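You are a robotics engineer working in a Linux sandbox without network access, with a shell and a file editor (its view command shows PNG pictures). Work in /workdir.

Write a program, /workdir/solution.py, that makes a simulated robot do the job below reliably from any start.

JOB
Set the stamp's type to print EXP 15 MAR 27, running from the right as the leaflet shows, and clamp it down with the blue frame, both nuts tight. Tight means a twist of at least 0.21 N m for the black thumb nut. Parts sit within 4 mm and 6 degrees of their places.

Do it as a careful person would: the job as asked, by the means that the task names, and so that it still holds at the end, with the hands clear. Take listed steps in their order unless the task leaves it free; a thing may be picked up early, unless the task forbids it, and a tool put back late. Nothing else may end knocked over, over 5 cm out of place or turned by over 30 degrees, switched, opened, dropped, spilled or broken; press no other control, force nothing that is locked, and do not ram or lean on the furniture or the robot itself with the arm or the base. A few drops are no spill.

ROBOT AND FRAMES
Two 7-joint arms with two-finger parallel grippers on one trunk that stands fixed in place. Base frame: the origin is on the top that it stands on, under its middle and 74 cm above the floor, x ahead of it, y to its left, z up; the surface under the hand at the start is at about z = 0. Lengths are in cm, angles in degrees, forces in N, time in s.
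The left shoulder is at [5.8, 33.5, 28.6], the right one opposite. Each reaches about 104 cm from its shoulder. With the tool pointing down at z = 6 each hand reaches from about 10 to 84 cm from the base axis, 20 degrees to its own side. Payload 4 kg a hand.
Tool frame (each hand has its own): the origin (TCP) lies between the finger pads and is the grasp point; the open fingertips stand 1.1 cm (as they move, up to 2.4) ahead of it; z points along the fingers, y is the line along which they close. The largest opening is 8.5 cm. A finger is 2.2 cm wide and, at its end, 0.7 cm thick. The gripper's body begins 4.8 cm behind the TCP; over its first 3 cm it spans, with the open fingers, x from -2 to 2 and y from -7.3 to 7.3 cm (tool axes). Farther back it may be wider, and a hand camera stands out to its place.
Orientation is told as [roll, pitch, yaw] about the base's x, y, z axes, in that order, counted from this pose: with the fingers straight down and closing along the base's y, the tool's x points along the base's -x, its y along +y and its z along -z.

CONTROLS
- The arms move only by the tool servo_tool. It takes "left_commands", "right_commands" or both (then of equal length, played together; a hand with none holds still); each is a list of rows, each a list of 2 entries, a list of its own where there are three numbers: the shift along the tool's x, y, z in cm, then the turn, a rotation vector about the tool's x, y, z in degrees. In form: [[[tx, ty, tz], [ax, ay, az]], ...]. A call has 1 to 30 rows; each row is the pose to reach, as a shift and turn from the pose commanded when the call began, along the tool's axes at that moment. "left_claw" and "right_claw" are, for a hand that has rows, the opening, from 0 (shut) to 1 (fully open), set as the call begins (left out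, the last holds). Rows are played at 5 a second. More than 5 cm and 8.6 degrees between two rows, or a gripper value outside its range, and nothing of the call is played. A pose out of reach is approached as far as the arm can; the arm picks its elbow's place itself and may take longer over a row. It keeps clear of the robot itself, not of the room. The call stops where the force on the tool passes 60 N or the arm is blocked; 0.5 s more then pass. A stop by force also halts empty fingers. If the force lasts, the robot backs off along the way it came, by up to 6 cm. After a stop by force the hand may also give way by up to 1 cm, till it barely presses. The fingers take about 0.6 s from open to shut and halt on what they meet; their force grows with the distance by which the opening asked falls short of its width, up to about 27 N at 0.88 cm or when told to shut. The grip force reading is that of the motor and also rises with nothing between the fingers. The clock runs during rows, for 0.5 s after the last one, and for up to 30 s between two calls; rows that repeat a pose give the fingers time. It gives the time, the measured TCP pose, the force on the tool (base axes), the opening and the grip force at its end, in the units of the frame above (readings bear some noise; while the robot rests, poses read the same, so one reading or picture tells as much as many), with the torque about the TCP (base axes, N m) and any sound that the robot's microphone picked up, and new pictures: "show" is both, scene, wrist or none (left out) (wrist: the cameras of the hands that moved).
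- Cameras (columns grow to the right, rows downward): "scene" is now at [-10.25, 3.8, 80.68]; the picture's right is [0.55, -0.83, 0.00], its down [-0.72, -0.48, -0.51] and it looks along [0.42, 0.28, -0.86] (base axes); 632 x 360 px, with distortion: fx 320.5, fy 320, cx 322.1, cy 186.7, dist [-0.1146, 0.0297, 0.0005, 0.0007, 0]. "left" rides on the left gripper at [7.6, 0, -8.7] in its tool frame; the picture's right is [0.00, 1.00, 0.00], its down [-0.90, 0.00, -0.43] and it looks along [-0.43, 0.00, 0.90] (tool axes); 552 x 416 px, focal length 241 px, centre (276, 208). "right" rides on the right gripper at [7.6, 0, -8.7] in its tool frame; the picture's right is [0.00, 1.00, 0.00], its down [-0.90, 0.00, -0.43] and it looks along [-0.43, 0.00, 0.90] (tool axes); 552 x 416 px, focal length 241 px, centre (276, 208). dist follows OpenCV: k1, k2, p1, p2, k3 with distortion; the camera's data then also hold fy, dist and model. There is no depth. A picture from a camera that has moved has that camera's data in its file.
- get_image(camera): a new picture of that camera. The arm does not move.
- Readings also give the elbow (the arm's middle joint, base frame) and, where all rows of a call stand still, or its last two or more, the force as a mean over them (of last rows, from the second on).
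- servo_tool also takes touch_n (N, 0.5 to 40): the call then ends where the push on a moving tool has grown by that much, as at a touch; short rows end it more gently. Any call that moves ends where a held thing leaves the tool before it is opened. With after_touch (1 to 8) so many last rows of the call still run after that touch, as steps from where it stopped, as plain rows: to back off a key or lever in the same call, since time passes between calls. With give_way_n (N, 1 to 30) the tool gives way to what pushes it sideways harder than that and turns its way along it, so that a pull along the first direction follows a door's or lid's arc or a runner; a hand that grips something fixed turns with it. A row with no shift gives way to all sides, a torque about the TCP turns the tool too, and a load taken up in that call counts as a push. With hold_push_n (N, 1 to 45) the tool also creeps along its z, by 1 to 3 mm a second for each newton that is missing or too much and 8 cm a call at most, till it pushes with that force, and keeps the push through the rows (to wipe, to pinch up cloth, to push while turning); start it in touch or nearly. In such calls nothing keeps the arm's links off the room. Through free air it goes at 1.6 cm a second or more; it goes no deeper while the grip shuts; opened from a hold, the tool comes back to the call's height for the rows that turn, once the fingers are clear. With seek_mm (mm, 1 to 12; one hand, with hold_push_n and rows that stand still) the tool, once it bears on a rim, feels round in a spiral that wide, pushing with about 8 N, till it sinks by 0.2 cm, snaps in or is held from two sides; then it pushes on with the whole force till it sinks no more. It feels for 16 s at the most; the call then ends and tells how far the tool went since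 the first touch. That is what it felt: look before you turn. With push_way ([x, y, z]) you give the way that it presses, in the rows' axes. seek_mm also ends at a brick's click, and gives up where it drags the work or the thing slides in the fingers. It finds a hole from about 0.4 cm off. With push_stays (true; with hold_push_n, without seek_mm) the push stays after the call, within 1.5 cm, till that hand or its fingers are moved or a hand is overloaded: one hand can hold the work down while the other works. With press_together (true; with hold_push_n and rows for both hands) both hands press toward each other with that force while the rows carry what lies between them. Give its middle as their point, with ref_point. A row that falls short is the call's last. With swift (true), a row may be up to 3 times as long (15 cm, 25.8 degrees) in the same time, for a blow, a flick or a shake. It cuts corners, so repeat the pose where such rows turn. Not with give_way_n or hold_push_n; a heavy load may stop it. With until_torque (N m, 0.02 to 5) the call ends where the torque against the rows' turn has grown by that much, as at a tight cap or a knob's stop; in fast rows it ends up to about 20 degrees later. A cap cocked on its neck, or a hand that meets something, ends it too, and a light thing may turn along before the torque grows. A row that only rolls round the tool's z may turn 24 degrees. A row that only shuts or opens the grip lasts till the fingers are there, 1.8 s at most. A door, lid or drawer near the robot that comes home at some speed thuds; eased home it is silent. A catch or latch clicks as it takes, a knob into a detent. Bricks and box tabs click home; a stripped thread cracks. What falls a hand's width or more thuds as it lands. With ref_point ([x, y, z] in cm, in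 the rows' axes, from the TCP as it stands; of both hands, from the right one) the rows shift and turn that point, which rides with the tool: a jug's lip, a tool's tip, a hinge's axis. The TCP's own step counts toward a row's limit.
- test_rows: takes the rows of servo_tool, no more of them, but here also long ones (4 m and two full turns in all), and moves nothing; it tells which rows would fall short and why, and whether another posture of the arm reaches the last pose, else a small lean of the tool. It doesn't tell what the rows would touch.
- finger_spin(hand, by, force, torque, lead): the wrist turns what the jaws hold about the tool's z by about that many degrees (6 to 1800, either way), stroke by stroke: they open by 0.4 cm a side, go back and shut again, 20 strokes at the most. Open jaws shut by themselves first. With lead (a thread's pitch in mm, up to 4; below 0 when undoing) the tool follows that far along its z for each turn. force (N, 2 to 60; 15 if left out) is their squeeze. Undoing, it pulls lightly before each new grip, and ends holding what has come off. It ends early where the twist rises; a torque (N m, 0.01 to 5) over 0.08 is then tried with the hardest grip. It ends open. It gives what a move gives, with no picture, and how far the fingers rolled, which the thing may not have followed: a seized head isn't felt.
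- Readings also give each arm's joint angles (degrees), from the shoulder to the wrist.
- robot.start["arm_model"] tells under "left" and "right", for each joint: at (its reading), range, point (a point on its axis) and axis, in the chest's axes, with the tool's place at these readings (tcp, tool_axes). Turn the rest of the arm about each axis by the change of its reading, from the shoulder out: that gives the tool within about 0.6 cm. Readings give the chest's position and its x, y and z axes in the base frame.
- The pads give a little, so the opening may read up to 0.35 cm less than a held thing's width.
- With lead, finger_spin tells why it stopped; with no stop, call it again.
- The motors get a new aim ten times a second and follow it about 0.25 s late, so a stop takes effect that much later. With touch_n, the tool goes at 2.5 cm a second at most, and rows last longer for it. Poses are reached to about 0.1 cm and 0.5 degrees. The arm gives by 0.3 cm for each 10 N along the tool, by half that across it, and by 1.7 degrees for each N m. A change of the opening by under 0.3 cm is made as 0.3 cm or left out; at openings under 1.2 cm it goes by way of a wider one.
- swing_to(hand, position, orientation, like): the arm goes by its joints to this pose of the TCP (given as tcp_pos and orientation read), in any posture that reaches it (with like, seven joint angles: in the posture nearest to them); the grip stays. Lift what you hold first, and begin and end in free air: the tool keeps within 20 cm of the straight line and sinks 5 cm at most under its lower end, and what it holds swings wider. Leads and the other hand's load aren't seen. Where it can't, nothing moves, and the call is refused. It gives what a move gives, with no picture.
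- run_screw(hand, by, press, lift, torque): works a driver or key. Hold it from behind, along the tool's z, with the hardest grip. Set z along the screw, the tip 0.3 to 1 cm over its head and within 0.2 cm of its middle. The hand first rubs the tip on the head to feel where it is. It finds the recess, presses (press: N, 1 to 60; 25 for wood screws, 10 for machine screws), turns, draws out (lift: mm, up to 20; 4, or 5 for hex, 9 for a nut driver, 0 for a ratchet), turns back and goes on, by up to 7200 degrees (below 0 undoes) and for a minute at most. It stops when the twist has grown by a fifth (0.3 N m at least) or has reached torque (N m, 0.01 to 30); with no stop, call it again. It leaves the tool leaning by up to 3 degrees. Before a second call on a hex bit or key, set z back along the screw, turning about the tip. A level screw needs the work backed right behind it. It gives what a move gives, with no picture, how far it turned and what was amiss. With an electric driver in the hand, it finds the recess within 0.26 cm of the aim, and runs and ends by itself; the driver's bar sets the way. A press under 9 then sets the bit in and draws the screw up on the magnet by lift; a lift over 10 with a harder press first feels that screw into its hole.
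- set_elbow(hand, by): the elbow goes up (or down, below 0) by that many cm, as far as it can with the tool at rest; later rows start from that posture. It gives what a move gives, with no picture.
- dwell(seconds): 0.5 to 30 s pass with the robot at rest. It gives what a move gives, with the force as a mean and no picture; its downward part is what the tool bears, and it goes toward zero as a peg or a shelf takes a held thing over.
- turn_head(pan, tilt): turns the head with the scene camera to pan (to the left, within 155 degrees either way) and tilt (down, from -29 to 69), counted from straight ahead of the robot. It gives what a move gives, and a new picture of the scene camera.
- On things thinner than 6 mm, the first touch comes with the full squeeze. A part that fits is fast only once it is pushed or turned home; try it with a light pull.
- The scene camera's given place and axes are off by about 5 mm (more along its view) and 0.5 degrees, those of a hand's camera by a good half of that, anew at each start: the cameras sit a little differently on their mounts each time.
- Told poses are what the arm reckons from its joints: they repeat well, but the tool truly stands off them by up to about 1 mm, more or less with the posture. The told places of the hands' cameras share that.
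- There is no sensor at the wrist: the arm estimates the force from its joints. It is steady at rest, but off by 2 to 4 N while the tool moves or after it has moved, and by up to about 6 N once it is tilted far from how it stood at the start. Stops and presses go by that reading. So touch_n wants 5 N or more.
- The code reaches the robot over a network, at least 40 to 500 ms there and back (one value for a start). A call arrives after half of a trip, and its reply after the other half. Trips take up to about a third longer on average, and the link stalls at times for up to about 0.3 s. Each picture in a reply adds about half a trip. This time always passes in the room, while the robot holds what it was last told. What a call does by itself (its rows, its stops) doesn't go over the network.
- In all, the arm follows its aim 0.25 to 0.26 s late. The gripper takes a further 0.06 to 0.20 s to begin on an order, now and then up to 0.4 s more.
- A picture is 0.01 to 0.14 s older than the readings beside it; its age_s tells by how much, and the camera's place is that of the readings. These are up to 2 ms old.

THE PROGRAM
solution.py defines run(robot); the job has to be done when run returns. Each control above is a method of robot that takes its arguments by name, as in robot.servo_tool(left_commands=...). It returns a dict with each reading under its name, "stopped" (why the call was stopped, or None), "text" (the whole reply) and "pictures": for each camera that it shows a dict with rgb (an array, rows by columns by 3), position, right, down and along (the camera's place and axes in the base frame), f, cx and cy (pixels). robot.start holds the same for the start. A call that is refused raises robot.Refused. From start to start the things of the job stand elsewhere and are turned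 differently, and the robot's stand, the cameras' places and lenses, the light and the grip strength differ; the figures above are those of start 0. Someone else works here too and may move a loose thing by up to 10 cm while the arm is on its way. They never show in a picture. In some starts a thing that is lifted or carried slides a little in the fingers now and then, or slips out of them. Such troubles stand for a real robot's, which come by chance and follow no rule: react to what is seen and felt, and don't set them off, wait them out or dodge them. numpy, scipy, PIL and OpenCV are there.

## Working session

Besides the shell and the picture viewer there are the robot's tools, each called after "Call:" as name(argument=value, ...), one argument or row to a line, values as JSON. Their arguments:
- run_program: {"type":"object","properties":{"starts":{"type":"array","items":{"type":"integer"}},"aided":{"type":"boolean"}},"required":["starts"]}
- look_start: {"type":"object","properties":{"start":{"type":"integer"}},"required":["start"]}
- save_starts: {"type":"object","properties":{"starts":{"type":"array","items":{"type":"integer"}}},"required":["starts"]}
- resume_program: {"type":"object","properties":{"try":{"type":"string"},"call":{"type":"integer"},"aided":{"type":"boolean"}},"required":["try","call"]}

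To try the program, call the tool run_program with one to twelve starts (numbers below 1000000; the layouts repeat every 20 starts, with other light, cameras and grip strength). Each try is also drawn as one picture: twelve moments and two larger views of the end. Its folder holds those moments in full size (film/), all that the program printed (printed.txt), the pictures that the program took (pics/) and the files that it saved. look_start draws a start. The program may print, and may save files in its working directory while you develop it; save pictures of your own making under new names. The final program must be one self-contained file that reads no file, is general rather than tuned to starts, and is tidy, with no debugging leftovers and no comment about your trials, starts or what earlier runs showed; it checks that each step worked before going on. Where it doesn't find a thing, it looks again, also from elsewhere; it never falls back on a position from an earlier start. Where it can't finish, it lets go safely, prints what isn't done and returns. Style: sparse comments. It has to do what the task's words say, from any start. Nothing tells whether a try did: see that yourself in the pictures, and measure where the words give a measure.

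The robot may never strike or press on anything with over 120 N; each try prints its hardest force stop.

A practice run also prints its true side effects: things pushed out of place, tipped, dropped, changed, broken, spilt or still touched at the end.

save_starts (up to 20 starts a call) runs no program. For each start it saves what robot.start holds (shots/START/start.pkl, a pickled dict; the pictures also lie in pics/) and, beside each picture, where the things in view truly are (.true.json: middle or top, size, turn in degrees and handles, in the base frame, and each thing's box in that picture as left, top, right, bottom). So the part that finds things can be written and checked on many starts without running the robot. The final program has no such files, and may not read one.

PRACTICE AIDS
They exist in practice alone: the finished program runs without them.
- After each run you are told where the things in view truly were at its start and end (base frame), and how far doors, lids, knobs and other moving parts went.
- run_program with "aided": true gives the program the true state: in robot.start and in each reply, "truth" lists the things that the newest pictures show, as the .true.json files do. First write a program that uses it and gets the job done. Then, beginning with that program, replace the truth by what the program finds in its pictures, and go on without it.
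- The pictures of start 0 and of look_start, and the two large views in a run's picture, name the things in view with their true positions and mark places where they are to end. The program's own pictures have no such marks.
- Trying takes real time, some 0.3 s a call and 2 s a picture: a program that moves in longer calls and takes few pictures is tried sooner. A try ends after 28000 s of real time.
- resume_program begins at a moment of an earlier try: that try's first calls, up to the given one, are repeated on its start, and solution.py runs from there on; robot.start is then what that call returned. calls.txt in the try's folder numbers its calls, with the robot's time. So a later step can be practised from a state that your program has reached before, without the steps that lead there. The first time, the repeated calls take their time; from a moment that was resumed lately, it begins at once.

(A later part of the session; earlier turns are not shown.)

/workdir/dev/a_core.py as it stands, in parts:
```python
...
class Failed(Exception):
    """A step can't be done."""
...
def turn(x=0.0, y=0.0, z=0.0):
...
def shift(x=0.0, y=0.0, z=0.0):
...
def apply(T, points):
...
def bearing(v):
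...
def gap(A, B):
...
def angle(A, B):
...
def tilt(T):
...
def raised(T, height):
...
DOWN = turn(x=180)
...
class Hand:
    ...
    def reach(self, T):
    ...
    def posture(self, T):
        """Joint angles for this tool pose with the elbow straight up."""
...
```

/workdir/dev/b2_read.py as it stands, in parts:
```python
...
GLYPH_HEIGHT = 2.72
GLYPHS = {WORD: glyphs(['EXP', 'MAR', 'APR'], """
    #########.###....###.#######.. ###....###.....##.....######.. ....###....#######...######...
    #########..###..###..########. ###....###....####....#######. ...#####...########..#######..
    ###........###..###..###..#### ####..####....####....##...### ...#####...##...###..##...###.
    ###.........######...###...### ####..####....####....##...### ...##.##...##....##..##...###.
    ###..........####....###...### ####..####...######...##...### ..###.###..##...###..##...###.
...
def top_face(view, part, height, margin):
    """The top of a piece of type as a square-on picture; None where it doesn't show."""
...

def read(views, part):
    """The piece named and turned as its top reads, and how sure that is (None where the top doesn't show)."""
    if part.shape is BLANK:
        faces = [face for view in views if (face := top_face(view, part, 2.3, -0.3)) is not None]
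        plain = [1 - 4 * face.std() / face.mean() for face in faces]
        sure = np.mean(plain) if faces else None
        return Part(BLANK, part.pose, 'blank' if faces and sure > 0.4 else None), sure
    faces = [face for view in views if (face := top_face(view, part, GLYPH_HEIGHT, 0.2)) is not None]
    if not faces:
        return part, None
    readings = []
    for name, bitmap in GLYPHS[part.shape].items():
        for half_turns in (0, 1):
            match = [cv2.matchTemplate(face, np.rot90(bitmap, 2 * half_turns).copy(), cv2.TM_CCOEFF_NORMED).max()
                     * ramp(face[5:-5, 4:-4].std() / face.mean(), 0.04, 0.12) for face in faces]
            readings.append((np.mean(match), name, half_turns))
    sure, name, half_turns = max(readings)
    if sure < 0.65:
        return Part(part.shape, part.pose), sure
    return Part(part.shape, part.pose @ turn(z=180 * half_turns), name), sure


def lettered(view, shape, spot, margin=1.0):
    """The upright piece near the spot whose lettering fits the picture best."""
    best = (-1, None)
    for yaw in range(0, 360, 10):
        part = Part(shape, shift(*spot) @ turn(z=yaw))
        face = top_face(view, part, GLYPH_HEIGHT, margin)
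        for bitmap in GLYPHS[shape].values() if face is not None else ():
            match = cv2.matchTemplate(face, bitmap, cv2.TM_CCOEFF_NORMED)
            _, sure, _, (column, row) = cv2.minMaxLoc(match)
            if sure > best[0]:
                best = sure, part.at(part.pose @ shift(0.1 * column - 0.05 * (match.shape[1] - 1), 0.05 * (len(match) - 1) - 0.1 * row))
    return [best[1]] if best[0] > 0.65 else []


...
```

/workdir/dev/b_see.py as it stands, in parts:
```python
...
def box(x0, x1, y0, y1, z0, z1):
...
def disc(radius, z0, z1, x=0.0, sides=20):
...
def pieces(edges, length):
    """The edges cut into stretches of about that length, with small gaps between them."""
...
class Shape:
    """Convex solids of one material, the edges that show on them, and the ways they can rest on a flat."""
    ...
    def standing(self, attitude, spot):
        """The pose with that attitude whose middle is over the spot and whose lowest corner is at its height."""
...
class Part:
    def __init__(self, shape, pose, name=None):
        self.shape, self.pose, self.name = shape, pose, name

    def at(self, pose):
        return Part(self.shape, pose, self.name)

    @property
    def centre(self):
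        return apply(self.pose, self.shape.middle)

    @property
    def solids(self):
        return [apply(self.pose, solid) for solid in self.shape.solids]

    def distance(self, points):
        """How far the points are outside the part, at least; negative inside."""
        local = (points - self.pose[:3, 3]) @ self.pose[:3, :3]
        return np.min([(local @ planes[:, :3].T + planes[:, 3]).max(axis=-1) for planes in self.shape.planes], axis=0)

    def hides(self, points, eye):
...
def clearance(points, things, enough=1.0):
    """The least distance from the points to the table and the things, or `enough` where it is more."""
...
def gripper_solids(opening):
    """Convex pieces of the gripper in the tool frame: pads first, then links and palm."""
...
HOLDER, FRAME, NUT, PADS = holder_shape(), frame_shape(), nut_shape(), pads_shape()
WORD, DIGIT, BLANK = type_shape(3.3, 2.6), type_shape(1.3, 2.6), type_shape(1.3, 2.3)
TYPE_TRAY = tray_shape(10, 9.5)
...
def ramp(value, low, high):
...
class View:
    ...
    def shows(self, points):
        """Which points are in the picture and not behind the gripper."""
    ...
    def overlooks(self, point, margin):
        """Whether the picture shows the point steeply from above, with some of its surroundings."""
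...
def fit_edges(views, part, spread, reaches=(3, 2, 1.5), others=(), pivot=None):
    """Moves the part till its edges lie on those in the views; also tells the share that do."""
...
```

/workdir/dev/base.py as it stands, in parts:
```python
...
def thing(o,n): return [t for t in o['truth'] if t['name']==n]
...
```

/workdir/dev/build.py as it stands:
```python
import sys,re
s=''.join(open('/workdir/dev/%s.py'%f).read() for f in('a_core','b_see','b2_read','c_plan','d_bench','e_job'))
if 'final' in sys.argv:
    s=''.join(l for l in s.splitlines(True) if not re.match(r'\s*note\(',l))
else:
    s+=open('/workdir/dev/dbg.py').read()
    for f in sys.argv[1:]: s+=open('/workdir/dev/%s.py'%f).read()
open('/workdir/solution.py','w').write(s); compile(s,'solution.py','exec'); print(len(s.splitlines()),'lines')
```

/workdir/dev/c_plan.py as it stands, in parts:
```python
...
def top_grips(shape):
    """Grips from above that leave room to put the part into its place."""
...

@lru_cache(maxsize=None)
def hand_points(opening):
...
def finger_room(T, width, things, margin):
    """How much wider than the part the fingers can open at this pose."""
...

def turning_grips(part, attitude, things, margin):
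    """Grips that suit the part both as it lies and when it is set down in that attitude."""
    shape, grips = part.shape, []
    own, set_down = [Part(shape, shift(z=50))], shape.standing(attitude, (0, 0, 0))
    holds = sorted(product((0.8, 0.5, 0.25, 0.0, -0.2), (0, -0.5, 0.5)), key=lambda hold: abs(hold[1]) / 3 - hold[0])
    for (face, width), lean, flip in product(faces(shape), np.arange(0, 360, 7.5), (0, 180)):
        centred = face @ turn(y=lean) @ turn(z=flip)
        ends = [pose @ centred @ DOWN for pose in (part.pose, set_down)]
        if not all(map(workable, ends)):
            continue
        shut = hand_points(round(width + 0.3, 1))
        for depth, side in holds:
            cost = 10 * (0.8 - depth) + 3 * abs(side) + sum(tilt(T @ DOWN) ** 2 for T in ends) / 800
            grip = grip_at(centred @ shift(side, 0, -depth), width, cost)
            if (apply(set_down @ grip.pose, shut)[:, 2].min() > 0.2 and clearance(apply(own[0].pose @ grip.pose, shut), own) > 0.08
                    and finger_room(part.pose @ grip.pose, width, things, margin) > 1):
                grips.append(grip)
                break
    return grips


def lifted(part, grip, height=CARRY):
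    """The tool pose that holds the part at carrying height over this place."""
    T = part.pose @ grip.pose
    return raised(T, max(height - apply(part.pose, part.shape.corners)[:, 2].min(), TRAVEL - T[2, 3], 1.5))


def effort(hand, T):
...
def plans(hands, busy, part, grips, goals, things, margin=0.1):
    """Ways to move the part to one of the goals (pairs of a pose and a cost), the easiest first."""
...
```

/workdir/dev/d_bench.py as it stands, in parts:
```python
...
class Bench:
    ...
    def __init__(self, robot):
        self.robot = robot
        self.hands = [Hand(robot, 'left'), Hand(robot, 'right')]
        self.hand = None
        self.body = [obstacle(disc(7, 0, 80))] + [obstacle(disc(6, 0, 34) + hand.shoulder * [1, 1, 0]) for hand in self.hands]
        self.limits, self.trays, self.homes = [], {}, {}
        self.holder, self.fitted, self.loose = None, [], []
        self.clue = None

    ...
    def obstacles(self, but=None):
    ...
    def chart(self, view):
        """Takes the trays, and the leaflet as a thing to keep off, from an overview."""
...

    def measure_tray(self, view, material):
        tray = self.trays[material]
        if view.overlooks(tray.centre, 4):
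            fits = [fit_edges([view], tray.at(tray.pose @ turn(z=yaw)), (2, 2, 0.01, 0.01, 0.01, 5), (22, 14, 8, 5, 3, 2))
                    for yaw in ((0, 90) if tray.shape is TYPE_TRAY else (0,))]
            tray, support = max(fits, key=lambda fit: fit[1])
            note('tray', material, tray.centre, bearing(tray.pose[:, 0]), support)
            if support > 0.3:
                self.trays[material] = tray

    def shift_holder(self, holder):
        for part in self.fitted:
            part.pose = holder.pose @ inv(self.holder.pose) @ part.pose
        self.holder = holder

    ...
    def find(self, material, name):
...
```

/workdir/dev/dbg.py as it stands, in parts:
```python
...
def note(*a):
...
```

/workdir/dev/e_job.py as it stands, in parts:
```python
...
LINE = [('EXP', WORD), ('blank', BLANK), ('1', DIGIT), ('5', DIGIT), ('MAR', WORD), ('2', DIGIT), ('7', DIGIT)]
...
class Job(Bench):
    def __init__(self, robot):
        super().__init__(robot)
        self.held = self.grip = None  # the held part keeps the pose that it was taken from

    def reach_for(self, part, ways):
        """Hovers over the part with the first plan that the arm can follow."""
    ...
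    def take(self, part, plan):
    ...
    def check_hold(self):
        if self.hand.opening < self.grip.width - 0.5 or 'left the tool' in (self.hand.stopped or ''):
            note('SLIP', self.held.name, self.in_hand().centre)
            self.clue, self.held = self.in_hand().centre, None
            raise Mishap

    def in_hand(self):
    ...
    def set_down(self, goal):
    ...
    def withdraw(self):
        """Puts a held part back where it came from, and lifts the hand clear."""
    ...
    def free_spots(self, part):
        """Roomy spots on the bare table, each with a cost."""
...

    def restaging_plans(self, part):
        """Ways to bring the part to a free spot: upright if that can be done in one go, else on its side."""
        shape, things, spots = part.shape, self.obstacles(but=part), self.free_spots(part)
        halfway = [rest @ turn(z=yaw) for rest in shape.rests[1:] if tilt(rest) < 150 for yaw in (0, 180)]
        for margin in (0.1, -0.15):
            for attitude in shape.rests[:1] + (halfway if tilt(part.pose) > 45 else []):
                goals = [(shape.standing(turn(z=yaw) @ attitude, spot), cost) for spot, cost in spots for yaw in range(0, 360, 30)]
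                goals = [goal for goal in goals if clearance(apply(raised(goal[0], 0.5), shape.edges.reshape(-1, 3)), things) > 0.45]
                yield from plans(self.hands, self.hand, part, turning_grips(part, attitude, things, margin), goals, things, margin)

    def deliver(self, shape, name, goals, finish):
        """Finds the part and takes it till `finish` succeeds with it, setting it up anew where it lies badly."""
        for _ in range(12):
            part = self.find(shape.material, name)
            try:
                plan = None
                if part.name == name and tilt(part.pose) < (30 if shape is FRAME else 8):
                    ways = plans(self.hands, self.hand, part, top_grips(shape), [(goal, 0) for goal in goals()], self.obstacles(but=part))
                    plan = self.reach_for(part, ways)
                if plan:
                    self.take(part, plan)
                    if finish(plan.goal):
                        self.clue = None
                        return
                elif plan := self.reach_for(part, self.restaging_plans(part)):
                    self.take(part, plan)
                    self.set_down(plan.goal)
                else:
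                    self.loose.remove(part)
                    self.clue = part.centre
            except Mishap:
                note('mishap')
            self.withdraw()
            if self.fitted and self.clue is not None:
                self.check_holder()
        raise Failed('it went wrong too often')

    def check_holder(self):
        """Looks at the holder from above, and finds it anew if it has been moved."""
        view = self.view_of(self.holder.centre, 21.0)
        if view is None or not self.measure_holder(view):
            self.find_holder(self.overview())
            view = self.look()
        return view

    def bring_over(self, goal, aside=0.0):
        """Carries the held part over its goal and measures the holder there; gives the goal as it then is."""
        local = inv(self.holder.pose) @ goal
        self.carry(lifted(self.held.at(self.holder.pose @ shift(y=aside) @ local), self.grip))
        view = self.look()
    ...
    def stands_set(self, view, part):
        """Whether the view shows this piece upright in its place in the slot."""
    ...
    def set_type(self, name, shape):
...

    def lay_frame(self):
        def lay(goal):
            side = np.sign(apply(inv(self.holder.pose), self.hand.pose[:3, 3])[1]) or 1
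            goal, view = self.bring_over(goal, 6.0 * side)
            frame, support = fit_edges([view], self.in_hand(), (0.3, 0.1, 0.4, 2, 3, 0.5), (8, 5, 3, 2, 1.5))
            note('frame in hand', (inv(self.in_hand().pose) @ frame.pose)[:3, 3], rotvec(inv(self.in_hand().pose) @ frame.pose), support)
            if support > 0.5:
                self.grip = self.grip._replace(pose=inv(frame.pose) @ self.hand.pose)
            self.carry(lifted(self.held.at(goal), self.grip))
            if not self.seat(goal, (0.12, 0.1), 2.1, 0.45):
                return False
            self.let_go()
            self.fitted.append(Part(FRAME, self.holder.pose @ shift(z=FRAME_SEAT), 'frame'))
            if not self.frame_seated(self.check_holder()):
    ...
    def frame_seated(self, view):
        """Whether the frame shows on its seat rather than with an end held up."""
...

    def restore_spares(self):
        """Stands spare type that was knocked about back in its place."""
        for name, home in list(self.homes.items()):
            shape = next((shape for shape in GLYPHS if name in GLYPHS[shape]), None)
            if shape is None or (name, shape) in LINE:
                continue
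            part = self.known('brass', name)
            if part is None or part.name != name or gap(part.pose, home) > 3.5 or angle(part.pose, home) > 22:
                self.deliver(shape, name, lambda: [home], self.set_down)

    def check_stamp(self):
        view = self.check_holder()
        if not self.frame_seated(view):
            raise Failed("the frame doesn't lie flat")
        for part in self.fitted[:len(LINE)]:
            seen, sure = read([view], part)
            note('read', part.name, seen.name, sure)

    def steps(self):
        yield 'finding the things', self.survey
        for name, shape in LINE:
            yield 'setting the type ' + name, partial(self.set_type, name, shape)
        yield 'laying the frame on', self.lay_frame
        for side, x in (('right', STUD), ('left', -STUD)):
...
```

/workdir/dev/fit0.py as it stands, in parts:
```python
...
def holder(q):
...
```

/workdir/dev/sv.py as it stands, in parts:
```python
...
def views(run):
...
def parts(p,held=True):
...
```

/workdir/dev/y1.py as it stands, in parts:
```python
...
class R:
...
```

```bash
cd /workdir/dev; cat > ed.py <<'E'
def sub(f,a,b):
    f='/workdir/dev/'+f
    s=open(f).read(); assert s.count(a)==1,(f,a,s.count(a)); open(f,'w').write(s.replace(a,b))
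def between(f,a,b,new):
    f='/workdir/dev/'+f
    s=open(f).read(); assert s.count(a)==1,(f,a,s.count(a)); i=s.index(a); j=s.index(b,i+1) if b else len(s); open(f,'w').write(s[:i]+new+s[j:])
E
python - <<'E'
from ed import *
between('b2_read.py','def read(views, part):','def lettered','''def ink(face):
    """How much of a face is dark strokes; the edge of a shadow doesn't count."""
    return cv2.morphologyEx(face, cv2.MORPH_BLACKHAT, np.ones((5, 5))).mean() / face.mean()


def read(views, part):
    """The piece named and turned as its top reads, and how sure that is (None where the top doesn't show)."""
    height, margin = (2.3, -0.2) if part.shape is BLANK else (GLYPH_HEIGHT, 0.2)
    faces = [face for view in views if (face := top_face(view, part, height, margin)) is not None]
    if not faces:
        return part, None
    if part.shape is BLANK:
        sure = 1 - 10 * np.mean([ink(face) for face in faces])
        return Part(BLANK, part.pose, 'blank' if sure > 0.55 else None), sure
    readings = []
    for (name, bitmap), half_turns in product(GLYPHS[part.shape].items(), (0, 1)):
        match = np.mean([cv2.matchTemplate(face, np.rot90(bitmap, 2 * half_turns).copy(), cv2.TM_CCOEFF_NORMED).max()
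                         * ramp(ink(face[3:-3, 3:-3]), 0.015, 0.045) for face in faces])
        expected = name == part.name and not half_turns
        readings.append((match + 0.12 * expected, match, name, half_turns))
    score, sure, name, half_turns = max(readings)
    if score < 0.65:
        return Part(part.shape, part.pose), sure
    return Part(part.shape, part.pose @ turn(z=180 * half_turns), name), sure


''')
between('d_bench.py','    def measure_tray','    def shift_holder','''    def measure_tray(self, view, material):
        tray = self.trays[material]
        shown = view.shows(apply(tray.pose, tray.shape.edges.mean(axis=1))).mean()
        if view.overlooks(tray.centre, 4):
            fits = [fit_edges([view], tray.at(tray.pose @ turn(z=yaw)), (2, 2, 0.01, 0.01, 0.01, 5), reaches)
                    for yaw in ((0, 90) if tray.shape is TYPE_TRAY else (0,)) for reaches in ((22, 14, 8, 5, 3, 2), (5, 3, 2))]
            tray, support = max(fits, key=lambda fit: fit[1])
            note('tray', material, tray.centre, bearing(tray.pose[:, 0]), support, shown)
            if support * shown > min(0.45, self.tray_support[material]):
                self.trays[material], self.tray_support[material] = tray, support * shown

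''')
sub('d_bench.py',"        self.holder, self.fitted, self.loose = None, [], []\n","        self.tray_support = {'brass': 0.15, 'blue': 0.15}\n        self.holder, self.fitted, self.loose = None, [], []\n")
between('e_job.py','    def restaging_plans','    def deliver','''    def staging_goals(self, part, attitude, spots, things):
        """Poses in that attitude on the spots; if it isn't upright, only those from which it can be stood up."""
        shape = part.shape
        goals = [(shape.standing(turn(z=yaw) @ attitude, spot), cost) for spot, cost in spots for yaw in range(0, 360, 30)]
        goals = [goal for goal in goals if clearance(apply(raised(goal[0], 0.5), shape.edges.reshape(-1, 3)), things) > 0.45]
        if tilt(attitude) < 1:
            return goals
        onward = turning_grips(part.at(shape.standing(attitude, (0, 0, 0))), np.eye(4), [], 0.1)[::2]
        return [(goal, cost) for goal, cost in goals
                if any(min(effort(hand, T) for hand in self.hands) < 2.5 and self.roomy(T, grip.width, things)
                       for grip in onward for T in [goal @ grip.pose])]

    def roomy(self, T, width, things):
        return all(finger_room(shift(x, y) @ T, width, things, 0.1) > 1 for x, y in ((1, 1), (1, -1), (-1, 1), (-1, -1)))

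    def restaging_plans(self, part):
        """Ways to bring the part to a free spot: upright if that can be done in one go, else on its side."""
        shape, things, spots = part.shape, self.obstacles(but=part), self.free_spots(part)
        halfway = [rest @ turn(z=yaw) for rest in shape.rests[1:] if tilt(rest) < 150 for yaw in (0, 180)]
        halfway.sort(key=lambda attitude: -attitude[2, :3] @ part.pose[2, :3])
        for margin in (0.1, -0.15):
            for attitude in shape.rests[:1] + (halfway if tilt(part.pose) > 30 else []):
                if grips := turning_grips(part, attitude, things, margin):
                    yield from plans(self.hands, self.hand, part, grips, self.staging_goals(part, attitude, spots, things), things, margin)

''')
sub('e_job.py',".[::2]" if False else "[], 0.1)[::2]","[], 0.1)")
E
cat > y4.py <<'E'
# offline: can every toppled part be brought upright?
from y1 import *
import collections
rng=np.random.default_rng(int(sys.argv[1])); res=collections.Counter(); tmax=0
for run,lay in(('018_start15',15),('018_start0',0),('018_start1',1),('018_start4',4)):
    D=views(run); j=Job(R(lay)); j.chart(V(D[2])); P=parts(D[8],False)
    j.trays={'brass':P[0],'blue':P[1]}; j.holder=P[2]; base=P[3:]; j.hand=j.hands[0]
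    for n in range(int(sys.argv[2])):
        sn=rng.choice(['WORD','DIGIT','BLANK','NUT']); shape=globals()[sn]; ri=rng.integers(1,len(shape.rests)); rest=shape.rests[ri]@turn(z=180*rng.integers(2))
        a=P[0].centre if sn!='NUT' else P[1].centre; j.loose=list(base)
        while 1:
            s=rng.random(); xy=a*(1-s)+P[2].centre*s+rng.normal(0,4,3)
            for z in(0,0.6):
                part=Part(shape,shape.standing(turn(z=rng.random()*360)@rest,(xy[0],xy[1],z)))
                pts=apply(part.pose,shape.edges.reshape(-1,3))
                if clearance(pts+[0,0,.05],j.obstacles())>0.0 and (z==0 or P[0 if sn!='NUT' else 1].distance(pts-[0,0,.05]).min()<0 and P[0 if sn!='NUT' else 1].distance(np.r_[xy[:2],.3][None])[0]<0): break
            else: continue
            break
        if sn=='NUT' and ri==1: part.pose=part.pose@turn(z=bearing(part.pose[2,:2]))
        first=part; steps=[]
        for k in range(5):
            j.loose=base+[part]; t=time.time(); plan=next(j.restaging_plans(part),None); tmax=max(tmax,time.time()-t)
            if plan is None: steps.append('X'); break
            part=part.at(plan.goal); steps.append(round(tilt(plan.goal)))
            if tilt(part.pose)<1: break
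        res[(str(sn),int(ri),tuple(steps))]+=1
        if steps[-1]!=0: print(lay,sn,ri,first.centre,round(bearing(first.pose[:,2])),steps)
for k in sorted(res,key=str): print(k,res[k])
print(tmax)
E
time python y4.py 0 30
```

```text
15 NUT 2 [21.765 -7.984  0.7  ] 116 ['X']
15 NUT 2 [23.274 -8.51   0.7  ] 136 ['X']
15 NUT 2 [26.043 -8.188  0.7  ] -57 ['X']
0 NUT 2 [19.565  9.938  0.7  ] -130 ['X']
0 NUT 2 [20.559 10.806  0.7  ] -156 ['X']
0 BLANK 3 [22.261 44.367  1.75 ] -154 ['X']
0 NUT 2 [31.159  6.758  0.7  ] 3 ['X']
0 BLANK 3 [20.714 27.01   1.15 ] 68 ['X']
1 DIGIT 1 [20.596 31.227  1.25 ] 54 ['X']
1 NUT 2 [18.047 -9.825  0.7  ] 33 ['X']
4 NUT 2 [ 22.167 -18.044   0.7  ] -124 ['X']
4 NUT 2 [ 22.133 -23.243   1.3  ] -176 ['X']
('BLANK', 1, (0,)) 1
('BLANK', 1, (90, 0)) 4
('BLANK', 2, (0,)) 3
('BLANK', 2, (105, 0)) 9
('BLANK', 3, ('X',)) 2
('BLANK', 3, (105, 0)) 8
('DIGIT', 1, ('X',)) 1
('DIGIT', 1, (0,)) 7
('DIGIT', 1, (90, 0)) 3
('DIGIT', 2, (0,)) 1
('DIGIT', 2, (102, 0)) 7
('DIGIT', 3, (102, 0)) 10
('DIGIT', 3, (90, 0)) 1
('NUT', 1, (0,)) 10
('NUT', 1, (90, 0)) 6
('NUT', 2, ('X',)) 9
('NUT', 2, (90, 0)) 9
('WORD', 1, (0,)) 6
('WORD', 1, (90, 0)) 6
('WORD', 2, (0,)) 4
('WORD', 2, (102, 0)) 5
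('WORD', 3, (102, 0)) 7
('WORD', 3, (90, 0)) 1
3.8947582244873047
real	2m20.721s
user	2m20.298s
sys	0m0.124s
```

```bash
cd /workdir/dev; python - <<'E'
from ed import *
between('e_job.py','    def staging_goals','    def deliver','''    def staging_goals(self, part, attitude, spots, things):
        """Poses in that attitude on the spots; if it isn't upright, only those from which it can be turned further."""
        shape = part.shape
        goals = [(shape.standing(turn(z=yaw) @ attitude, spot), cost) for spot, cost in spots for yaw in range(0, 360, 30)]
        goals = [goal for goal in goals if clearance(apply(raised(goal[0], 0.5), shape.edges.reshape(-1, 3)), things) > 0.45]
        if tilt(attitude) < 1:
            return goals
        further = shape.rests[:1] if tilt(attitude) < 150 else shape.rests[1:-1]
        onward = [grip for rest in further for grip in turning_grips(part.at(shape.standing(attitude, (0, 0, 0))), rest, [], 0.1)]

        def handy(T, width):
            return (min(effort(hand, T) for hand in self.hands) < 2.5
                    and all(finger_room(shift(x, y) @ T, width, things, 0.1) > 1 for x, y in product((1, -1), repeat=2)))

        return [(goal, cost) for goal, cost in goals if any(handy(goal @ grip.pose, grip.width) for grip in onward[:12])]

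    def restaging_plans(self, part):
        """Ways to bring the part to a free spot: upright if that can be done in one go, else a step nearer to it."""
        shape, things, spots = part.shape, self.obstacles(but=part), self.free_spots(part)
        lying = [rest @ turn(z=yaw) for rest in shape.rests[1:] for yaw in ((0, 180) if tilt(rest) < 150 else (0,))]
        lying.sort(key=lambda attitude: (tilt(attitude) > 150, -attitude[2, :3] @ part.pose[2, :3]))
        for margin in (0.1, -0.15):
            for attitude in shape.rests[:1] + (lying if tilt(part.pose) > 30 else []):
                if grips := turning_grips(part, attitude, things, margin):
                    yield from plans(self.hands, self.hand, part, grips, self.staging_goals(part, attitude, spots, things), things, margin)

''')
E
time python y4.py 0 22
```

```text
1 NUT 1 [ 22.235 -14.09    2.   ] 179 [90, 90, 90, 90, 90]
4 BLANK 1 [19.675 -5.302  0.65 ] -51 [90, 90, 90, 90, 90]
('BLANK', 1, (0,)) 1
('BLANK', 1, (90, 0)) 2
('BLANK', 1, (90, 90, 90, 90, 90)) 1
('BLANK', 2, (0,)) 3
('BLANK', 2, (105, 0)) 10
('BLANK', 3, (105, 0)) 6
('BLANK', 3, (180, 105, 0)) 1
('BLANK', 3, (90, 0)) 1
('DIGIT', 1, (0,)) 4
('DIGIT', 1, (90, 0)) 3
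('DIGIT', 2, (0,)) 1
('DIGIT', 2, (102, 0)) 7
('DIGIT', 3, (102, 0)) 6
('DIGIT', 3, (180, 102, 0)) 1
('NUT', 1, (0,)) 5
('NUT', 1, (90, 0)) 8
('NUT', 1, (90, 90, 90, 90, 90)) 1
('NUT', 2, (180, 90, 0)) 9
('NUT', 2, (90, 0)) 3
('WORD', 1, (0,)) 2
('WORD', 1, (90, 0)) 5
('WORD', 2, (0,)) 2
('WORD', 2, (102, 0)) 2
('WORD', 3, (102, 0)) 3
('WORD', 3, (90, 0)) 1
6.755300521850586
real	3m6.502s
user	3m3.967s
sys	0m0.156s
```

```bash
cd /workdir/dev; cat > y5.py <<'E'
from y1 import *
for run,lay,shape,c,b in(('018_start1',1,NUT,(22.2,-14.1,0),179),('018_start4',4,BLANK,(19.7,-5.3,0),-51)):
    D=views(run); j=Job(R(lay)); j.chart(V(D[2])); P=parts(D[8],False)
    j.trays={'brass':P[0],'blue':P[1]}; j.holder=P[2]; base=P[3:]; j.hand=j.hands[0]
    part=Part(shape,shape.standing(turn(z=b)@shape.rests[1],c))
    j.loose=base+[part]; plan=next(j.restaging_plans(part)); part=part.at(plan.goal); j.loose=base+[part]
    print(part.centre,bearing(part.pose[:,2]),tilt(part.pose)); things=j.obstacles(but=part); spots=j.free_spots(part); print([s[:2] for s,_ in spots])
    G=turning_grips(part,np.eye(4),things,.1); goals=j.staging_goals(part,np.eye(4),spots,things); print(len(G),len(goals))
    for g in G:
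        T=part.pose@g.pose
        for h in j.hands:
            e=effort(h,T); ok=[go for go,_ in goals if effort(h,go@g.pose)<np.inf]; ok2=[go for go in ok if finger_room(go@g.pose,g.width,things,.1)>1]
            print(h.name,g.width,round(tilt(T@DOWN)),round(tilt(g.pose@DOWN)),round(e,1),len(ok),len(ok2))
E
python y5.py
```

```text
[28.     9.235  1.4  ] -120.00000000000001 90.0
[array([22.   ,  7.235]), array([28.   ,  9.235]), array([16.   ,  7.235]), array([32.   , 13.235]), array([24.   , 13.235]), array([18.   , 13.235]), array([34.   ,  7.235]), array([28.   , 17.235]), array([36.   , 17.235]), array([14.   , 17.235])]
4 120
left 2.75 30 60 0.5 0 0
right 2.75 30 60 inf 34 7
left 2.75 45 45 inf 82 16
right 2.75 45 45 inf 71 14
left 2.75 52 38 inf 82 30
right 2.75 52 38 inf 87 33
left 2.75 60 30 inf 81 49
right 2.75 60 30 inf 99 58
[20.     0.216  0.65 ] -59.99999999999999 90.0
[array([20.   ,  0.216]), array([26.   ,  0.216]), array([14.   ,  0.216]), array([32.   ,  0.216]), array([20.   ,  6.216]), array([26.   ,  6.216]), array([14.   ,  6.216]), array([36.   ,  4.216]), array([32.   ,  8.216]), array([38.   , -1.784])]
3 120
left 1.6 45 45 inf 88 19
right 1.6 45 45 inf 85 26
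left 1.6 52 38 inf 91 31
right 1.6 52 38 inf 91 40
left 1.6 60 30 inf 93 59
right 1.6 60 30 inf 96 60
```

```bash
cd /workdir/dev; cat >> y5.py <<'E'
    print('onward')
    for att in (shape.rests[1],shape.rests[1]@turn(z=180)):
      for g in turning_grips(part.at(shape.standing(att,(0,0,0))),np.eye(4),[],.1):
        T=part.pose@g.pose
        print(g.width,round(tilt(T@DOWN)),round(tilt(g.pose@DOWN)),[(round(effort(h,T),1),np.round(h.posture(T)[4:]),round(np.linalg.norm(h.reach(T)))) for h in j.hands],finger_room(T,g.width,things,.1))
E
python y5.py | tail -12
```

```text
1.6 30 60 [(np.float64(0.1), array([-3., 68., -3.]), 53), (np.float64(0.6), array([-91.,  30., -10.]), 29)] 0.0
1.6 38 53 [(np.float64(0.1), array([-3., 79., -3.]), 57), (np.float64(0.4), array([-93.,  38.,   2.]), 29)] 0.0
1.6 45 45 [(np.float64(0.1), array([-3., 89., -3.]), 60), (np.float64(0.2), array([-92.,  45.,   8.]), 29)] 0.0
1.6 45 45 [(inf, array([ -3.,  89., 177.]), 60), (inf, array([ -91.,   45., -172.]), 29)] 4.0
1.6 52 38 [(inf, array([ -3.,  99., 177.]), 63), (inf, array([ -88.,   51., -167.]), 30)] 4.0
1.6 60 30 [(inf, array([ -3., 109., 177.]), 66), (inf, array([ -84.,   57., -164.]), 32)] 4.0
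1.6 120 30 [(inf, array([-35., 174., -33.]), 79), (inf, array([-67., 114.,  19.]), 54)] 0.0
1.6 128 38 [(inf, array([-83., 177., -80.]), 79), (inf, array([-69., 123.,  19.]), 57)] 0.0
1.6 135 45 [(inf, array([-144.,  175., -141.]), 79), (inf, array([-73., 132.,  18.]), 59)] 0.0
1.6 135 45 [(inf, array([-144.,  175.,   39.]), 79), (inf, array([ -73.,  132., -161.]), 59)] 0.0
1.6 142 52 [(inf, array([-163.,  171.,   20.]), 79), (inf, array([ -77.,  141., -162.]), 62)] 0.0
1.6 150 60 [(inf, array([-169.,  167.,   14.]), 78), (inf, array([ -87.,  150., -166.]), 64)] 0.0
```

```bash
cd /workdir/dev; python - <<'E'
from ed import *
sub('e_job.py','''        onward = [grip for rest in further for grip in turning_grips(part.at(shape.standing(attitude, (0, 0, 0))), rest, [], 0.1)]
''','''        onward = [grip for rest in further for grip in turning_grips(part.at(shape.standing(attitude, (0, 0, 0))), rest, [], 0.1)
                  if tilt(rest @ grip.pose @ DOWN) < 55]
        goals = [goal for goal in goals if not any(gap(goal[0], pose) < 8 and angle(goal[0], pose) < 40 for pose in self.staged)]
''')
sub('e_job.py',"product((1, -1), repeat=2)))","product((0.7, -0.7), repeat=2)))")
sub('e_job.py','''that it was taken from
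''','''that it was taken from
        self.staged, self.falls = [], []
''')
sub('e_job.py','''                    self.take(part, plan)
                    self.set_down(plan.goal)
''','''                    self.take(part, plan)
                    self.staged.append(plan.goal)
                    self.set_down(plan.goal)
''')
between('c_plan.py','@lru_cache','def turning_grips','''WRIST = Shape([box(2, 10.8, -4.6, 4.6, -13, -7.3), disc(4.6, -26, -8.6, sides=8), disc(7, -37, -26, sides=8)])


@lru_cache(maxsize=None)
def hand_points(opening):
    """Points all over the gripper, its camera and the wrist, in the tool frame."""
    solids = gripper_solids(opening) + WRIST.solids
    points = list(solids)
    for k, solid in enumerate(solids):
        pairs = {tuple(sorted(pair)) for face in ConvexHull(solid).simplices for pair in zip(face, np.roll(face, 1))}
        points.append(pieces(solid[np.array(list(pairs))], 0.9 if k < 4 else 2.5 if k < 11 else 5.0).reshape(-1, 3))
    return np.vstack(points)


def finger_room(T, width, things, margin):
    """How much wider than the part the fingers can open at this pose."""
    room = 0.0
    for slack in (0.3, 1.4, 2.8, 4.0):
        if clearance(apply(T, hand_points(round(width + slack, 1))), things) < margin:
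            break
        room = slack
    if room and things and Part(WRIST, T).distance(np.vstack([thing.corners for thing in things])).min() < 0.3:
        return 0.0
    return room


''')
sub('b_see.py','''    @property
    def solids(self):''','''    @property
    def corners(self):
        return apply(self.pose, self.shape.corners)

    @property
    def solids(self):''')
sub('c_plan.py',"apply(part.pose, part.shape.corners)[:, 2].min()","part.corners[:, 2].min()")
# step machine, review of the last piece, spares
sub('e_job.py',"self.clue, self.held = self.in_hand().centre, None\n","self.clue, self.held = self.in_hand().centre, None\n            self.falls.append(self.clue)\n")
between('e_job.py','    def deliver','    def check_holder','''    def deliver(self, shape, name, goals, finish):
        """Finds the part and takes it till `finish` succeeds with it, setting it up anew where it lies badly."""
        for _ in range(15):
            part = self.find(shape.material, name)
            try:
                plan = None
                if part.name == name and tilt(part.pose) < (30 if shape is FRAME else 8):
                    ways = plans(self.hands, self.hand, part, top_grips(shape), [(goal, 0) for goal in goals()], self.obstacles(but=part))
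                    plan = self.reach_for(part, ways)
                if plan:
                    self.take(part, plan)
                    if finish(plan.goal):
                        self.clue = None
                        return
                    self.withdraw()
                    if self.last_piece_upset(self.check_holder()):
                        return
                elif plan := self.reach_for(part, self.restaging_plans(part)):
                    self.take(part, plan)
                    self.staged.append(plan.goal)
                    self.set_down(plan.goal)
                else:
                    self.loose.remove(part)
                    self.clue = part.centre
            except Mishap:
                note('mishap')
                self.withdraw()
                if self.clue is not None and self.holder.distance(self.clue[None])[0] < 8:
                    self.check_holder()
        raise Failed('it went wrong too often')

    def last_piece_upset(self, view):
        """Strikes the piece that was set last from the line if it no longer stands there."""
        if not 0 < len(self.fitted) < len(LINE) or self.stands_set(view, self.fitted[-1]):
            return False
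        self.clue = self.fitted.pop().centre
        return True

''')
sub('e_job.py','''    def lay_frame(self):''','''    def set_line(self):
        for _ in range(2 * len(LINE)):
            note('STEP type', LINE[len(self.fitted)][0])
            self.set_type(*LINE[len(self.fitted)])
            if len(self.fitted) == len(LINE):
                return
        raise Failed("the pieces don't stay set")

    def lay_frame(self):''')
between('e_job.py','    def restore_spares','    def steps','''    def restore_spares(self):
        """Stands spare type that a falling part has knocked about back in its place."""
        for name, home in list(self.homes.items()):
            shape = next((shape for shape in GLYPHS if name in GLYPHS[shape]), None)
            if shape and (name, shape) not in LINE and any(np.linalg.norm((fall - home[:3, 3])[:2]) < 12 for fall in self.falls):
                self.clue = home[:3, 3]
                part = self.find('brass', name)
                if part.name != name or gap(part.pose, home) > 3.5 or angle(part.pose, home) > 22:
                    self.deliver(shape, name, lambda: [home], self.set_down)

    def check_stamp(self):
        view = self.check_holder()
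        if not self.frame_seated(view):
            raise Failed("the frame doesn't lie flat")
        for part in self.fitted[:len(LINE)]:
            seen, sure = read([view], part)
            note('read', part.name, seen.name, sure)
            if seen.name not in (part.name, None) or angle(seen.pose, part.pose) > 90:
                raise Failed(f"the place of the type {part.name} reads wrong")

''')
sub('e_job.py','''        for name, shape in LINE:
            yield 'setting the type ' + name, partial(self.set_type, name, shape)
''','''        yield 'setting the type', self.set_line
''')
E
sed -i 's/part=part.at(plan.goal); steps/j.staged.append(plan.goal); part=part.at(plan.goal); steps/; s/first=part; steps=\[\]/first=part; steps=[]; j.staged=[]/' y4.py; python build.py; (python y4.py 0 22 > y4.out 2>&1 &)
```

```text
1733 lines
```

Call:
run_program(
  starts=[4,15,2,3,5,6,7,18],
  aided=true,
)

```text
start 4: the program ran to its end; ended at 997 s after 391 calls; force stops 0; side effects: none; picture: runs/019_start4/film.png
truly, at the start (base frame, cm): type holder middle [21.5, -10.7, 2.4], turned -178.0 degrees; expiry type middle [35.8, 23.6, 2.0], turned -86.0 degrees; blank type middle [24.2, 22.9, 1.8], turned -86.0 degrees; one type middle [30.2, 20.9, 2.0], turned -86.0 degrees; five type middle [23.9, 28.4, 2.0], turned -86.0 degrees; march type middle [36.2, 17.3, 2.0], turned -86.0 degrees; two type middle [30.5, 16.1, 2.0], turned -86.0 degrees; seven type middle [29.5, 30.4, 2.0], turned -86.0 degrees; clamp frame middle [27.4, -25.3, 2.1], turned -5.0 degrees; black thumb nut middle [22.4, -31.6, 1.3], turned 175.0 degrees; black thumb nut middle [31.4, -32.3, 1.3], turned 175.0 degrees; date stamp leaflet middle [56.3, 1.1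, 13.3], turned -94.0 degrees; four type middle [29.8, 25.7, 2.0], turned -86.0 degrees; april type middle [35.4, 30.0, 2.0], turned -86.0 degrees; type tray middle [30.0, 23.3, 0.6], turned -86.0 degrees; eight type middle [24.6, 17.4, 2.0], turned -86.0 degrees
truly, at the end (base frame, cm): type holder middle [21.5, -10.6, 2.4], turned -178.0 degrees; expiry type middle [16.5, -10.8, 2.8], turned -178.0 degrees; blank type middle [18.8, -10.7, 2.6], turned 2.0 degrees; one type middle [20.1, -10.6, 2.8], turned -178.0 degrees; five type middle [21.4, -10.6, 2.8], turned -178.0 degrees; march type middle [23.7, -10.5, 2.8], turned -178.0 degrees; clamp frame middle [21.5, -10.6, 2.8], turned 2.0 degrees; black thumb nut middle [11.5, -11.0, 3.8], turned 179.0 degrees; black thumb nut middle [31.5, -10.3, 3.8], turned 165.0 degrees
Done: the type is set for EXP 15 MAR 27 and clamped, both nuts tight.

start 15: the program ran to its end; ended at 664 s after 365 calls; force stops 0; side effects: none; picture: runs/019_start15/film.png
truly, at the start (base frame, cm): type holder middle [21.7, -3.0, 2.4], turned -172.0 degrees; expiry type middle [27.8, 31.3, 2.0], turned -90.0 degrees; blank type middle [16.2, 31.3, 1.8], turned -90.0 degrees; one type middle [22.0, 28.9, 2.0], turned -90.0 degrees; five type middle [16.2, 36.8, 2.0], turned -90.0 degrees; march type middle [27.8, 24.9, 2.0], turned -90.0 degrees; two type middle [22.0, 24.1, 2.0], turned -90.0 degrees; seven type middle [22.0, 38.5, 2.0], turned -90.0 degrees; clamp frame middle [23.1, -16.1, 2.1], turned 2.0 degrees; black thumb nut middle [18.8, -22.9, 1.3], turned -178.0 degrees; black thumb nut middle [27.8, -22.7, 1.3], turned -178.0 degrees; date stamp leaflet middle [52.0, 0.8, 13.3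], turned -94.0 degrees; april type middle [27.8, 37.7, 2.0], turned -90.0 degrees; four type middle [22.0, 33.7, 2.0], turned -90.0 degrees; type tray middle [22.0, 31.3, 0.6], turned -90.0 degrees; clamp tray middle [23.2, -18.6, 0.9], turned -88.0 degrees
truly, at the end (base frame, cm): type holder middle [21.7, -3.0, 2.4], turned -172.0 degrees; expiry type middle [16.8, -3.7, 2.8], turned -172.0 degrees; blank type middle [19.0, -3.3, 2.6], turned 8.0 degrees; one type middle [20.3, -3.1, 2.8], turned -172.0 degrees; five type middle [21.6, -3.0, 2.8], turned -172.0 degrees; march type middle [23.9, -2.6, 2.8], turned -172.0 degrees; clamp frame middle [21.8, -2.9, 2.9], turned 8.0 degrees; black thumb nut middle [18.8, -22.9, 1.3], turned -178.0 degrees; black thumb nut middle [11.8, -4.4, 4.4], turned 121.0 degrees
Stopped at tightening the right nut: no hand gets over the nut. Not done: tightening the right nut, putting the left nut on, tightening the left nut, checking the stamp, tidying the spare type.

start 2: the program ran to its end; ended at 800 s after 281 calls; force stops 0; side effects: none; picture: runs/019_start2/film.png
truly, at the start (base frame, cm): type holder middle [25.0, 5.8, 2.4], turned -90.0 degrees; expiry type middle [34.1, 32.3, 2.0], turned -91.0 degrees; blank type middle [22.5, 32.5, 1.8], turned -91.0 degrees; one type middle [28.3, 30.0, 2.0], turned -91.0 degrees; five type middle [22.6, 38.0, 2.0], turned -91.0 degrees; march type middle [34.0, 25.9, 2.0], turned -91.0 degrees; two type middle [28.2, 25.2, 2.0], turned -91.0 degrees; seven type middle [28.5, 39.6, 2.0], turned -91.0 degrees; clamp frame middle [24.7, -15.8, 2.1], turned 0.0 degrees; black thumb nut middle [20.2, -22.5, 1.3], turned 180.0 degrees;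 black thumb nut middle [29.2, -22.5, 1.3], turned 180.0 degrees; april type middle [34.2, 38.7, 2.0], turned -91.0 degrees; date stamp leaflet middle [53.8, 12.6, 13.3], turned -100.0 degrees; four type middle [28.4, 34.8, 2.0], turned -91.0 degrees; type tray middle [28.3, 32.4, 0.6], turned -91.0 degrees; clamp tray middle [24.7, -18.3, 0.9], turned -90.0 degrees
truly, at the end (base frame, cm): type holder middle [24.9, 5.8, 2.4], turned -90.0 degrees; expiry type middle [24.9, 0.8, 2.8], turned -90.0 degrees; blank type middle [24.9, 3.1, 2.6], turned -90.0 degrees; one type middle [24.9, 4.4, 2.8], turned -90.0 degrees; five type middle [24.8, 5.7, 2.8], turned -90.0 degrees; march type middle [24.9, 8.0, 2.8], turned -90.0 degrees; two type middle [24.9, 10.3, 2.8], turned -90.0 degrees; seven type middle [24.8, 11.6, 2.8], turned -90.0 degrees; clamp frame middle [24.9, 5.7, 2.8], turned -90.0 degrees; black thumb nut middle [24.9, -4.2, 3.8], turned 160.0 degrees; black thumb nut middle [24.8, 15.8, 3.8], turned -177.0 degrees
Done: the type is set for EXP 15 MAR 27 and clamped, both nuts tight.

start 3: the program ran to its end; ended at 828 s after 309 calls; force stops 0; side effects: none; picture: runs/019_start3/film.png
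truly, at the start (base frame, cm): type holder middle [25.0, 5.8, 2.4], turned -90.0 degrees; expiry type middle [32.8, 31.3, 2.0], turned -90.0 degrees; blank type middle [21.2, 31.3, 1.8], turned -90.0 degrees; one type middle [27.0, 28.9, 2.0], turned -90.0 degrees; five type middle [21.2, 36.8, 2.0], turned -90.0 degrees; march type middle [32.8, 24.9, 2.0], turned -90.0 degrees; two type middle [27.0, 24.1, 2.0], turned -90.0 degrees; seven type middle [27.0, 38.5, 2.0], turned -90.0 degrees; clamp frame middle [21.8, -15.1, 2.1], turned 7.0 degrees; black thumb nut middle [18.2, -22.3, 1.3], turned -173.0 degrees; black thumb nut middle [27.1, -21.2, 1.3], turned -173.0 degrees; date stamp leaflet middle [51.0, 1.7, 13.3], turned -90.0 degrees; april type middle [32.8, 37.7, 2.0], turned -90.0 degrees; clamp tray middle [22.1, -17.6, 0.9], turned -83.0 degrees; four type middle [27.0, 33.7, 2.0], turned -90.0 degrees; type tray middle [27.0, 31.3, 0.6], turned -90.0 degrees
truly, at the end (base frame, cm): type holder middle [24.9, 5.8, 2.4], turned -90.0 degrees; expiry type middle [24.9, 0.8, 2.8], turned -90.0 degrees; blank type middle [24.9, 3.1, 2.6], turned -90.0 degrees; one type middle [24.9, 4.4, 2.8], turned -90.0 degrees; five type middle [24.9, 5.7, 2.8], turned -90.0 degrees; march type middle [24.9, 8.0, 2.8], turned -90.0 degrees; two type middle [24.9, 10.3, 2.8], turned -90.0 degrees; seven type middle [24.8, 11.6, 2.8], turned -90.0 degrees; clamp frame middle [24.8, 5.8, 2.8], turned -90.0 degrees; black thumb nut middle [24.9, -4.2, 3.8], turned 169.0 degrees; black thumb nut middle [24.9, 15.8, 3.8], turned -170.0 degrees
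Done: the type is set for EXP 15 MAR 27 and clamped, both nuts tight.

start 5: the program ran to its end; ended at 1173 s after 446 calls; force stops 0; side effects: none; picture: runs/019_start5/film.png
truly, at the start (base frame, cm): type holder middle [23.9, -13.8, 2.4], turned 170.0 degrees; expiry type middle [32.8, 21.3, 2.0], turned -90.0 degrees; blank type middle [21.2, 21.3, 1.8], turned -90.0 degrees; one type middle [27.0, 18.9, 2.0], turned -90.0 degrees; five type middle [21.2, 26.8, 2.0], turned -90.0 degrees; march type middle [32.8, 14.9, 2.0], turned -90.0 degrees; two type middle [27.0, 14.1, 2.0], turned -90.0 degrees; seven type middle [27.0, 28.5, 2.0], turned -90.0 degrees; clamp frame middle [26.7, -26.1, 2.1], turned 0.0 degrees; black thumb nut middle [22.2, -32.8, 1.3], turned 180.0 degrees; black thumb nut middle [31.2, -32.8, 1.3], turned 180.0 degrees; date stamp leaflet middle [56.4, 6.5, 13.3], turned -91.0 degrees; clamp tray middle [26.7, -28.6, 0.9], turned -90.0 degrees; april type middle [32.8, 27.7, 2.0], turned -90.0 degrees; four type middle [27.0, 23.7, 2.0], turned -90.0 degrees; type tray middle [27.0, 21.3, 0.6], turned -90.0 degrees
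truly, at the end (base frame, cm): type holder middle [23.9, -13.8, 2.4], turned 170.0 degrees; expiry type middle [18.9, -12.9, 2.8], turned 170.0 degrees; one type middle [22.5, -13.5, 2.8], turned 170.0 degrees; five type middle [23.8, -13.8, 2.8], turned 170.0 degrees; march type middle [26.0, -14.2, 2.8], turned 170.0 degrees; two type middle [28.3, -14.6, 2.8], turned 170.0 degrees; seven type middle [29.6, -14.8, 2.8], turned 170.0 degrees; clamp frame middle [23.9, -13.9, 2.8], turned -10.0 degrees; black thumb nut middle [14.0, -12.0, 3.8], turned 146.0 degrees; black thumb nut middle [33.7, -15.6, 3.8], turned 160.0 degrees
Done: the type is set for EXP 15 MAR 27 and clamped, both nuts tight.

start 6: the program ran to its end; ended at 856 s after 253 calls; force stops 0; side effects: none; picture: runs/019_start6/film.png
truly, at the start (base frame, cm): type holder middle [25.0, 5.8, 2.4], turned -90.0 degrees; expiry type middle [36.6, 31.9, 2.0], turned -93.0 degrees; blank type middle [25.0, 32.5, 1.8], turned -93.0 degrees; one type middle [30.7, 29.8, 2.0], turned -93.0 degrees; five type middle [25.2, 38.0, 2.0], turned -93.0 degrees; march type middle [36.2, 25.5, 2.0], turned -93.0 degrees; two type middle [30.4, 25.0, 2.0], turned -93.0 degrees; seven type middle [31.1, 39.4, 2.0], turned -93.0 degrees; clamp frame middle [24.5, -15.8, 2.1], turned 4.0 degrees; black thumb nut middle [20.5, -22.8, 1.3], turned -176.0 degrees; black thumb nut middle [29.5, -22.2, 1.3], turned -176.0 degrees; date stamp leaflet middle [55.6, -2.3, 13.3], turned -83.0 degrees; april type middle [36.9, 38.3, 2.0], turned -93.0 degrees; four type middle [30.9, 34.6, 2.0], turned -93.0 degrees; clamp tray middle [24.7, -18.3, 0.9], turned -86.0 degrees; type tray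 middle [30.8, 32.2, 0.6], turned -93.0 degrees
truly, at the end (base frame, cm): type holder middle [24.9, 5.8, 2.4], turned -89.0 degrees; expiry type middle [25.0, 0.8, 2.8], turned -89.0 degrees; blank type middle [24.9, 3.1, 2.6], turned -89.0 degrees; one type middle [24.9, 4.4, 2.8], turned -89.0 degrees; five type middle [24.9, 5.7, 2.8], turned -89.0 degrees; march type middle [24.9, 8.0, 2.8], turned -89.0 degrees; two type middle [24.9, 10.3, 2.8], turned -89.0 degrees; seven type middle [24.8, 11.6, 2.8], turned -89.0 degrees; clamp frame middle [24.8, 5.9, 2.8], turned -90.0 degrees; black thumb nut middle [25.0, -4.2, 3.8], turned 148.0 degrees; black thumb nut middle [24.8, 15.8, 3.8], turned 173.0 degrees
Done: the type is set for EXP 15 MAR 27 and clamped, both nuts tight.

start 7: the program ran to its end; ended at 817 s after 267 calls; force stops 0; side effects: none; picture: runs/019_start7/film.png
truly, at the start (base frame, cm): type holder middle [25.0, 5.8, 2.4], turned -90.0 degrees; expiry type middle [35.3, 32.6, 2.0], turned -88.0 degrees; blank type middle [23.7, 32.2, 1.8], turned -88.0 degrees; one type middle [29.6, 30.0, 2.0], turned -88.0 degrees; five type middle [23.4, 37.7, 2.0], turned -88.0 degrees; march type middle [35.5, 26.2, 2.0], turned -88.0 degrees; two type middle [29.8, 25.2, 2.0], turned -88.0 degrees; seven type middle [29.2, 39.6, 2.0], turned -88.0 degrees; clamp frame middle [22.2, -16.5, 2.1], turned -2.0 degrees; black thumb nut middle [17.4, -23.1, 1.3], turned 178.0 degrees; black thumb nut middle [26.4, -23.4, 1.3], turned 178.0 degrees; date stamp leaflet middle [56.6, 13.4, 13.3], turned -86.0 degrees; april type middle [35.0, 39.0, 2.0], turned -88.0 degrees; clamp tray middle [22.1, -19.0, 0.9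], turned -92.0 degrees; four type middle [29.4, 34.8, 2.0], turned -88.0 degrees; type tray middle [29.5, 32.4, 0.6], turned -88.0 degrees
truly, at the end (base frame, cm): type holder middle [24.9, 5.8, 2.4], turned -90.0 degrees; expiry type middle [24.9, 0.8, 2.8], turned -90.0 degrees; blank type middle [24.9, 3.1, 2.6], turned -90.0 degrees; one type middle [24.9, 4.4, 2.8], turned -90.0 degrees; five type middle [24.9, 5.7, 2.8], turned -90.0 degrees; march type middle [24.9, 8.0, 2.8], turned -90.0 degrees; two type middle [24.9, 10.3, 2.8], turned -90.0 degrees; seven type middle [24.9, 11.6, 2.8], turned -90.0 degrees; clamp frame middle [24.9, 5.7, 2.8], turned -90.0 degrees; black thumb nut middle [24.9, -4.2, 3.8], turned 158.0 degrees; black thumb nut middle [24.8, 15.8, 3.8], turned -170.0 degrees
Done: the type is set for EXP 15 MAR 27 and clamped, both nuts tight.

start 18: the program ran to its end; ended at 780 s after 255 calls; force stops 0; side effects: none; picture: runs/019_start18/film.png
truly, at the start (base frame, cm): type holder middle [22.8, -11.0, 2.4], turned -4.0 degrees; expiry type middle [32.8, 21.3, 2.0], turned -90.0 degrees; blank type middle [21.2, 21.3, 1.8], turned -90.0 degrees; one type middle [27.0, 18.9, 2.0], turned -90.0 degrees; five type middle [21.2, 26.8, 2.0], turned -90.0 degrees; march type middle [32.8, 14.9, 2.0], turned -90.0 degrees; two type middle [27.0, 14.1, 2.0], turned -90.0 degrees; seven type middle [27.0, 28.5, 2.0], turned -90.0 degrees; clamp frame middle [26.5, -25.5, 2.1], turned 7.0 degrees; black thumb nut middle [22.8, -32.7, 1.3], turned -173.0 degrees; black thumb nut middle [31.8, -31.6, 1.3], turned -173.0 degrees; date stamp leaflet middle [58.3, -0.9, 13.3], turned -90.0 degrees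; clamp tray middle [26.8, -28.0, 0.9], turned -83.0 degrees; april type middle [32.8, 27.7, 2.0], turned -90.0 degrees; four type middle [27.0, 23.7, 2.0], turned -90.0 degrees; type tray middle [27.0, 21.3, 0.6], turned -90.0 degrees
truly, at the end (base frame, cm): type holder middle [22.8, -10.9, 2.4], turned -4.0 degrees; expiry type middle [27.8, -11.3, 2.8], turned -4.0 degrees; blank type middle [25.5, -11.1, 2.6], turned -4.0 degrees; one type middle [24.2, -11.0, 2.8], turned -4.0 degrees; five type middle [22.9, -10.9, 2.8], turned -4.0 degrees; march type middle [20.6, -10.8, 2.8], turned -4.0 degrees; two type middle [18.3, -10.6, 2.8], turned -4.0 degrees; seven type middle [17.0, -10.5, 2.8], turned -4.0 degrees; clamp frame middle [22.8, -10.9, 2.8], turned -4.0 degrees; black thumb nut middle [32.7, -11.7, 3.8], turned 161.0 degrees; black thumb nut middle [12.8, -10.2, 3.8], turned 124.0 degrees
Done: the type is set for EXP 15 MAR 27 and clamped, both nuts tight.
```

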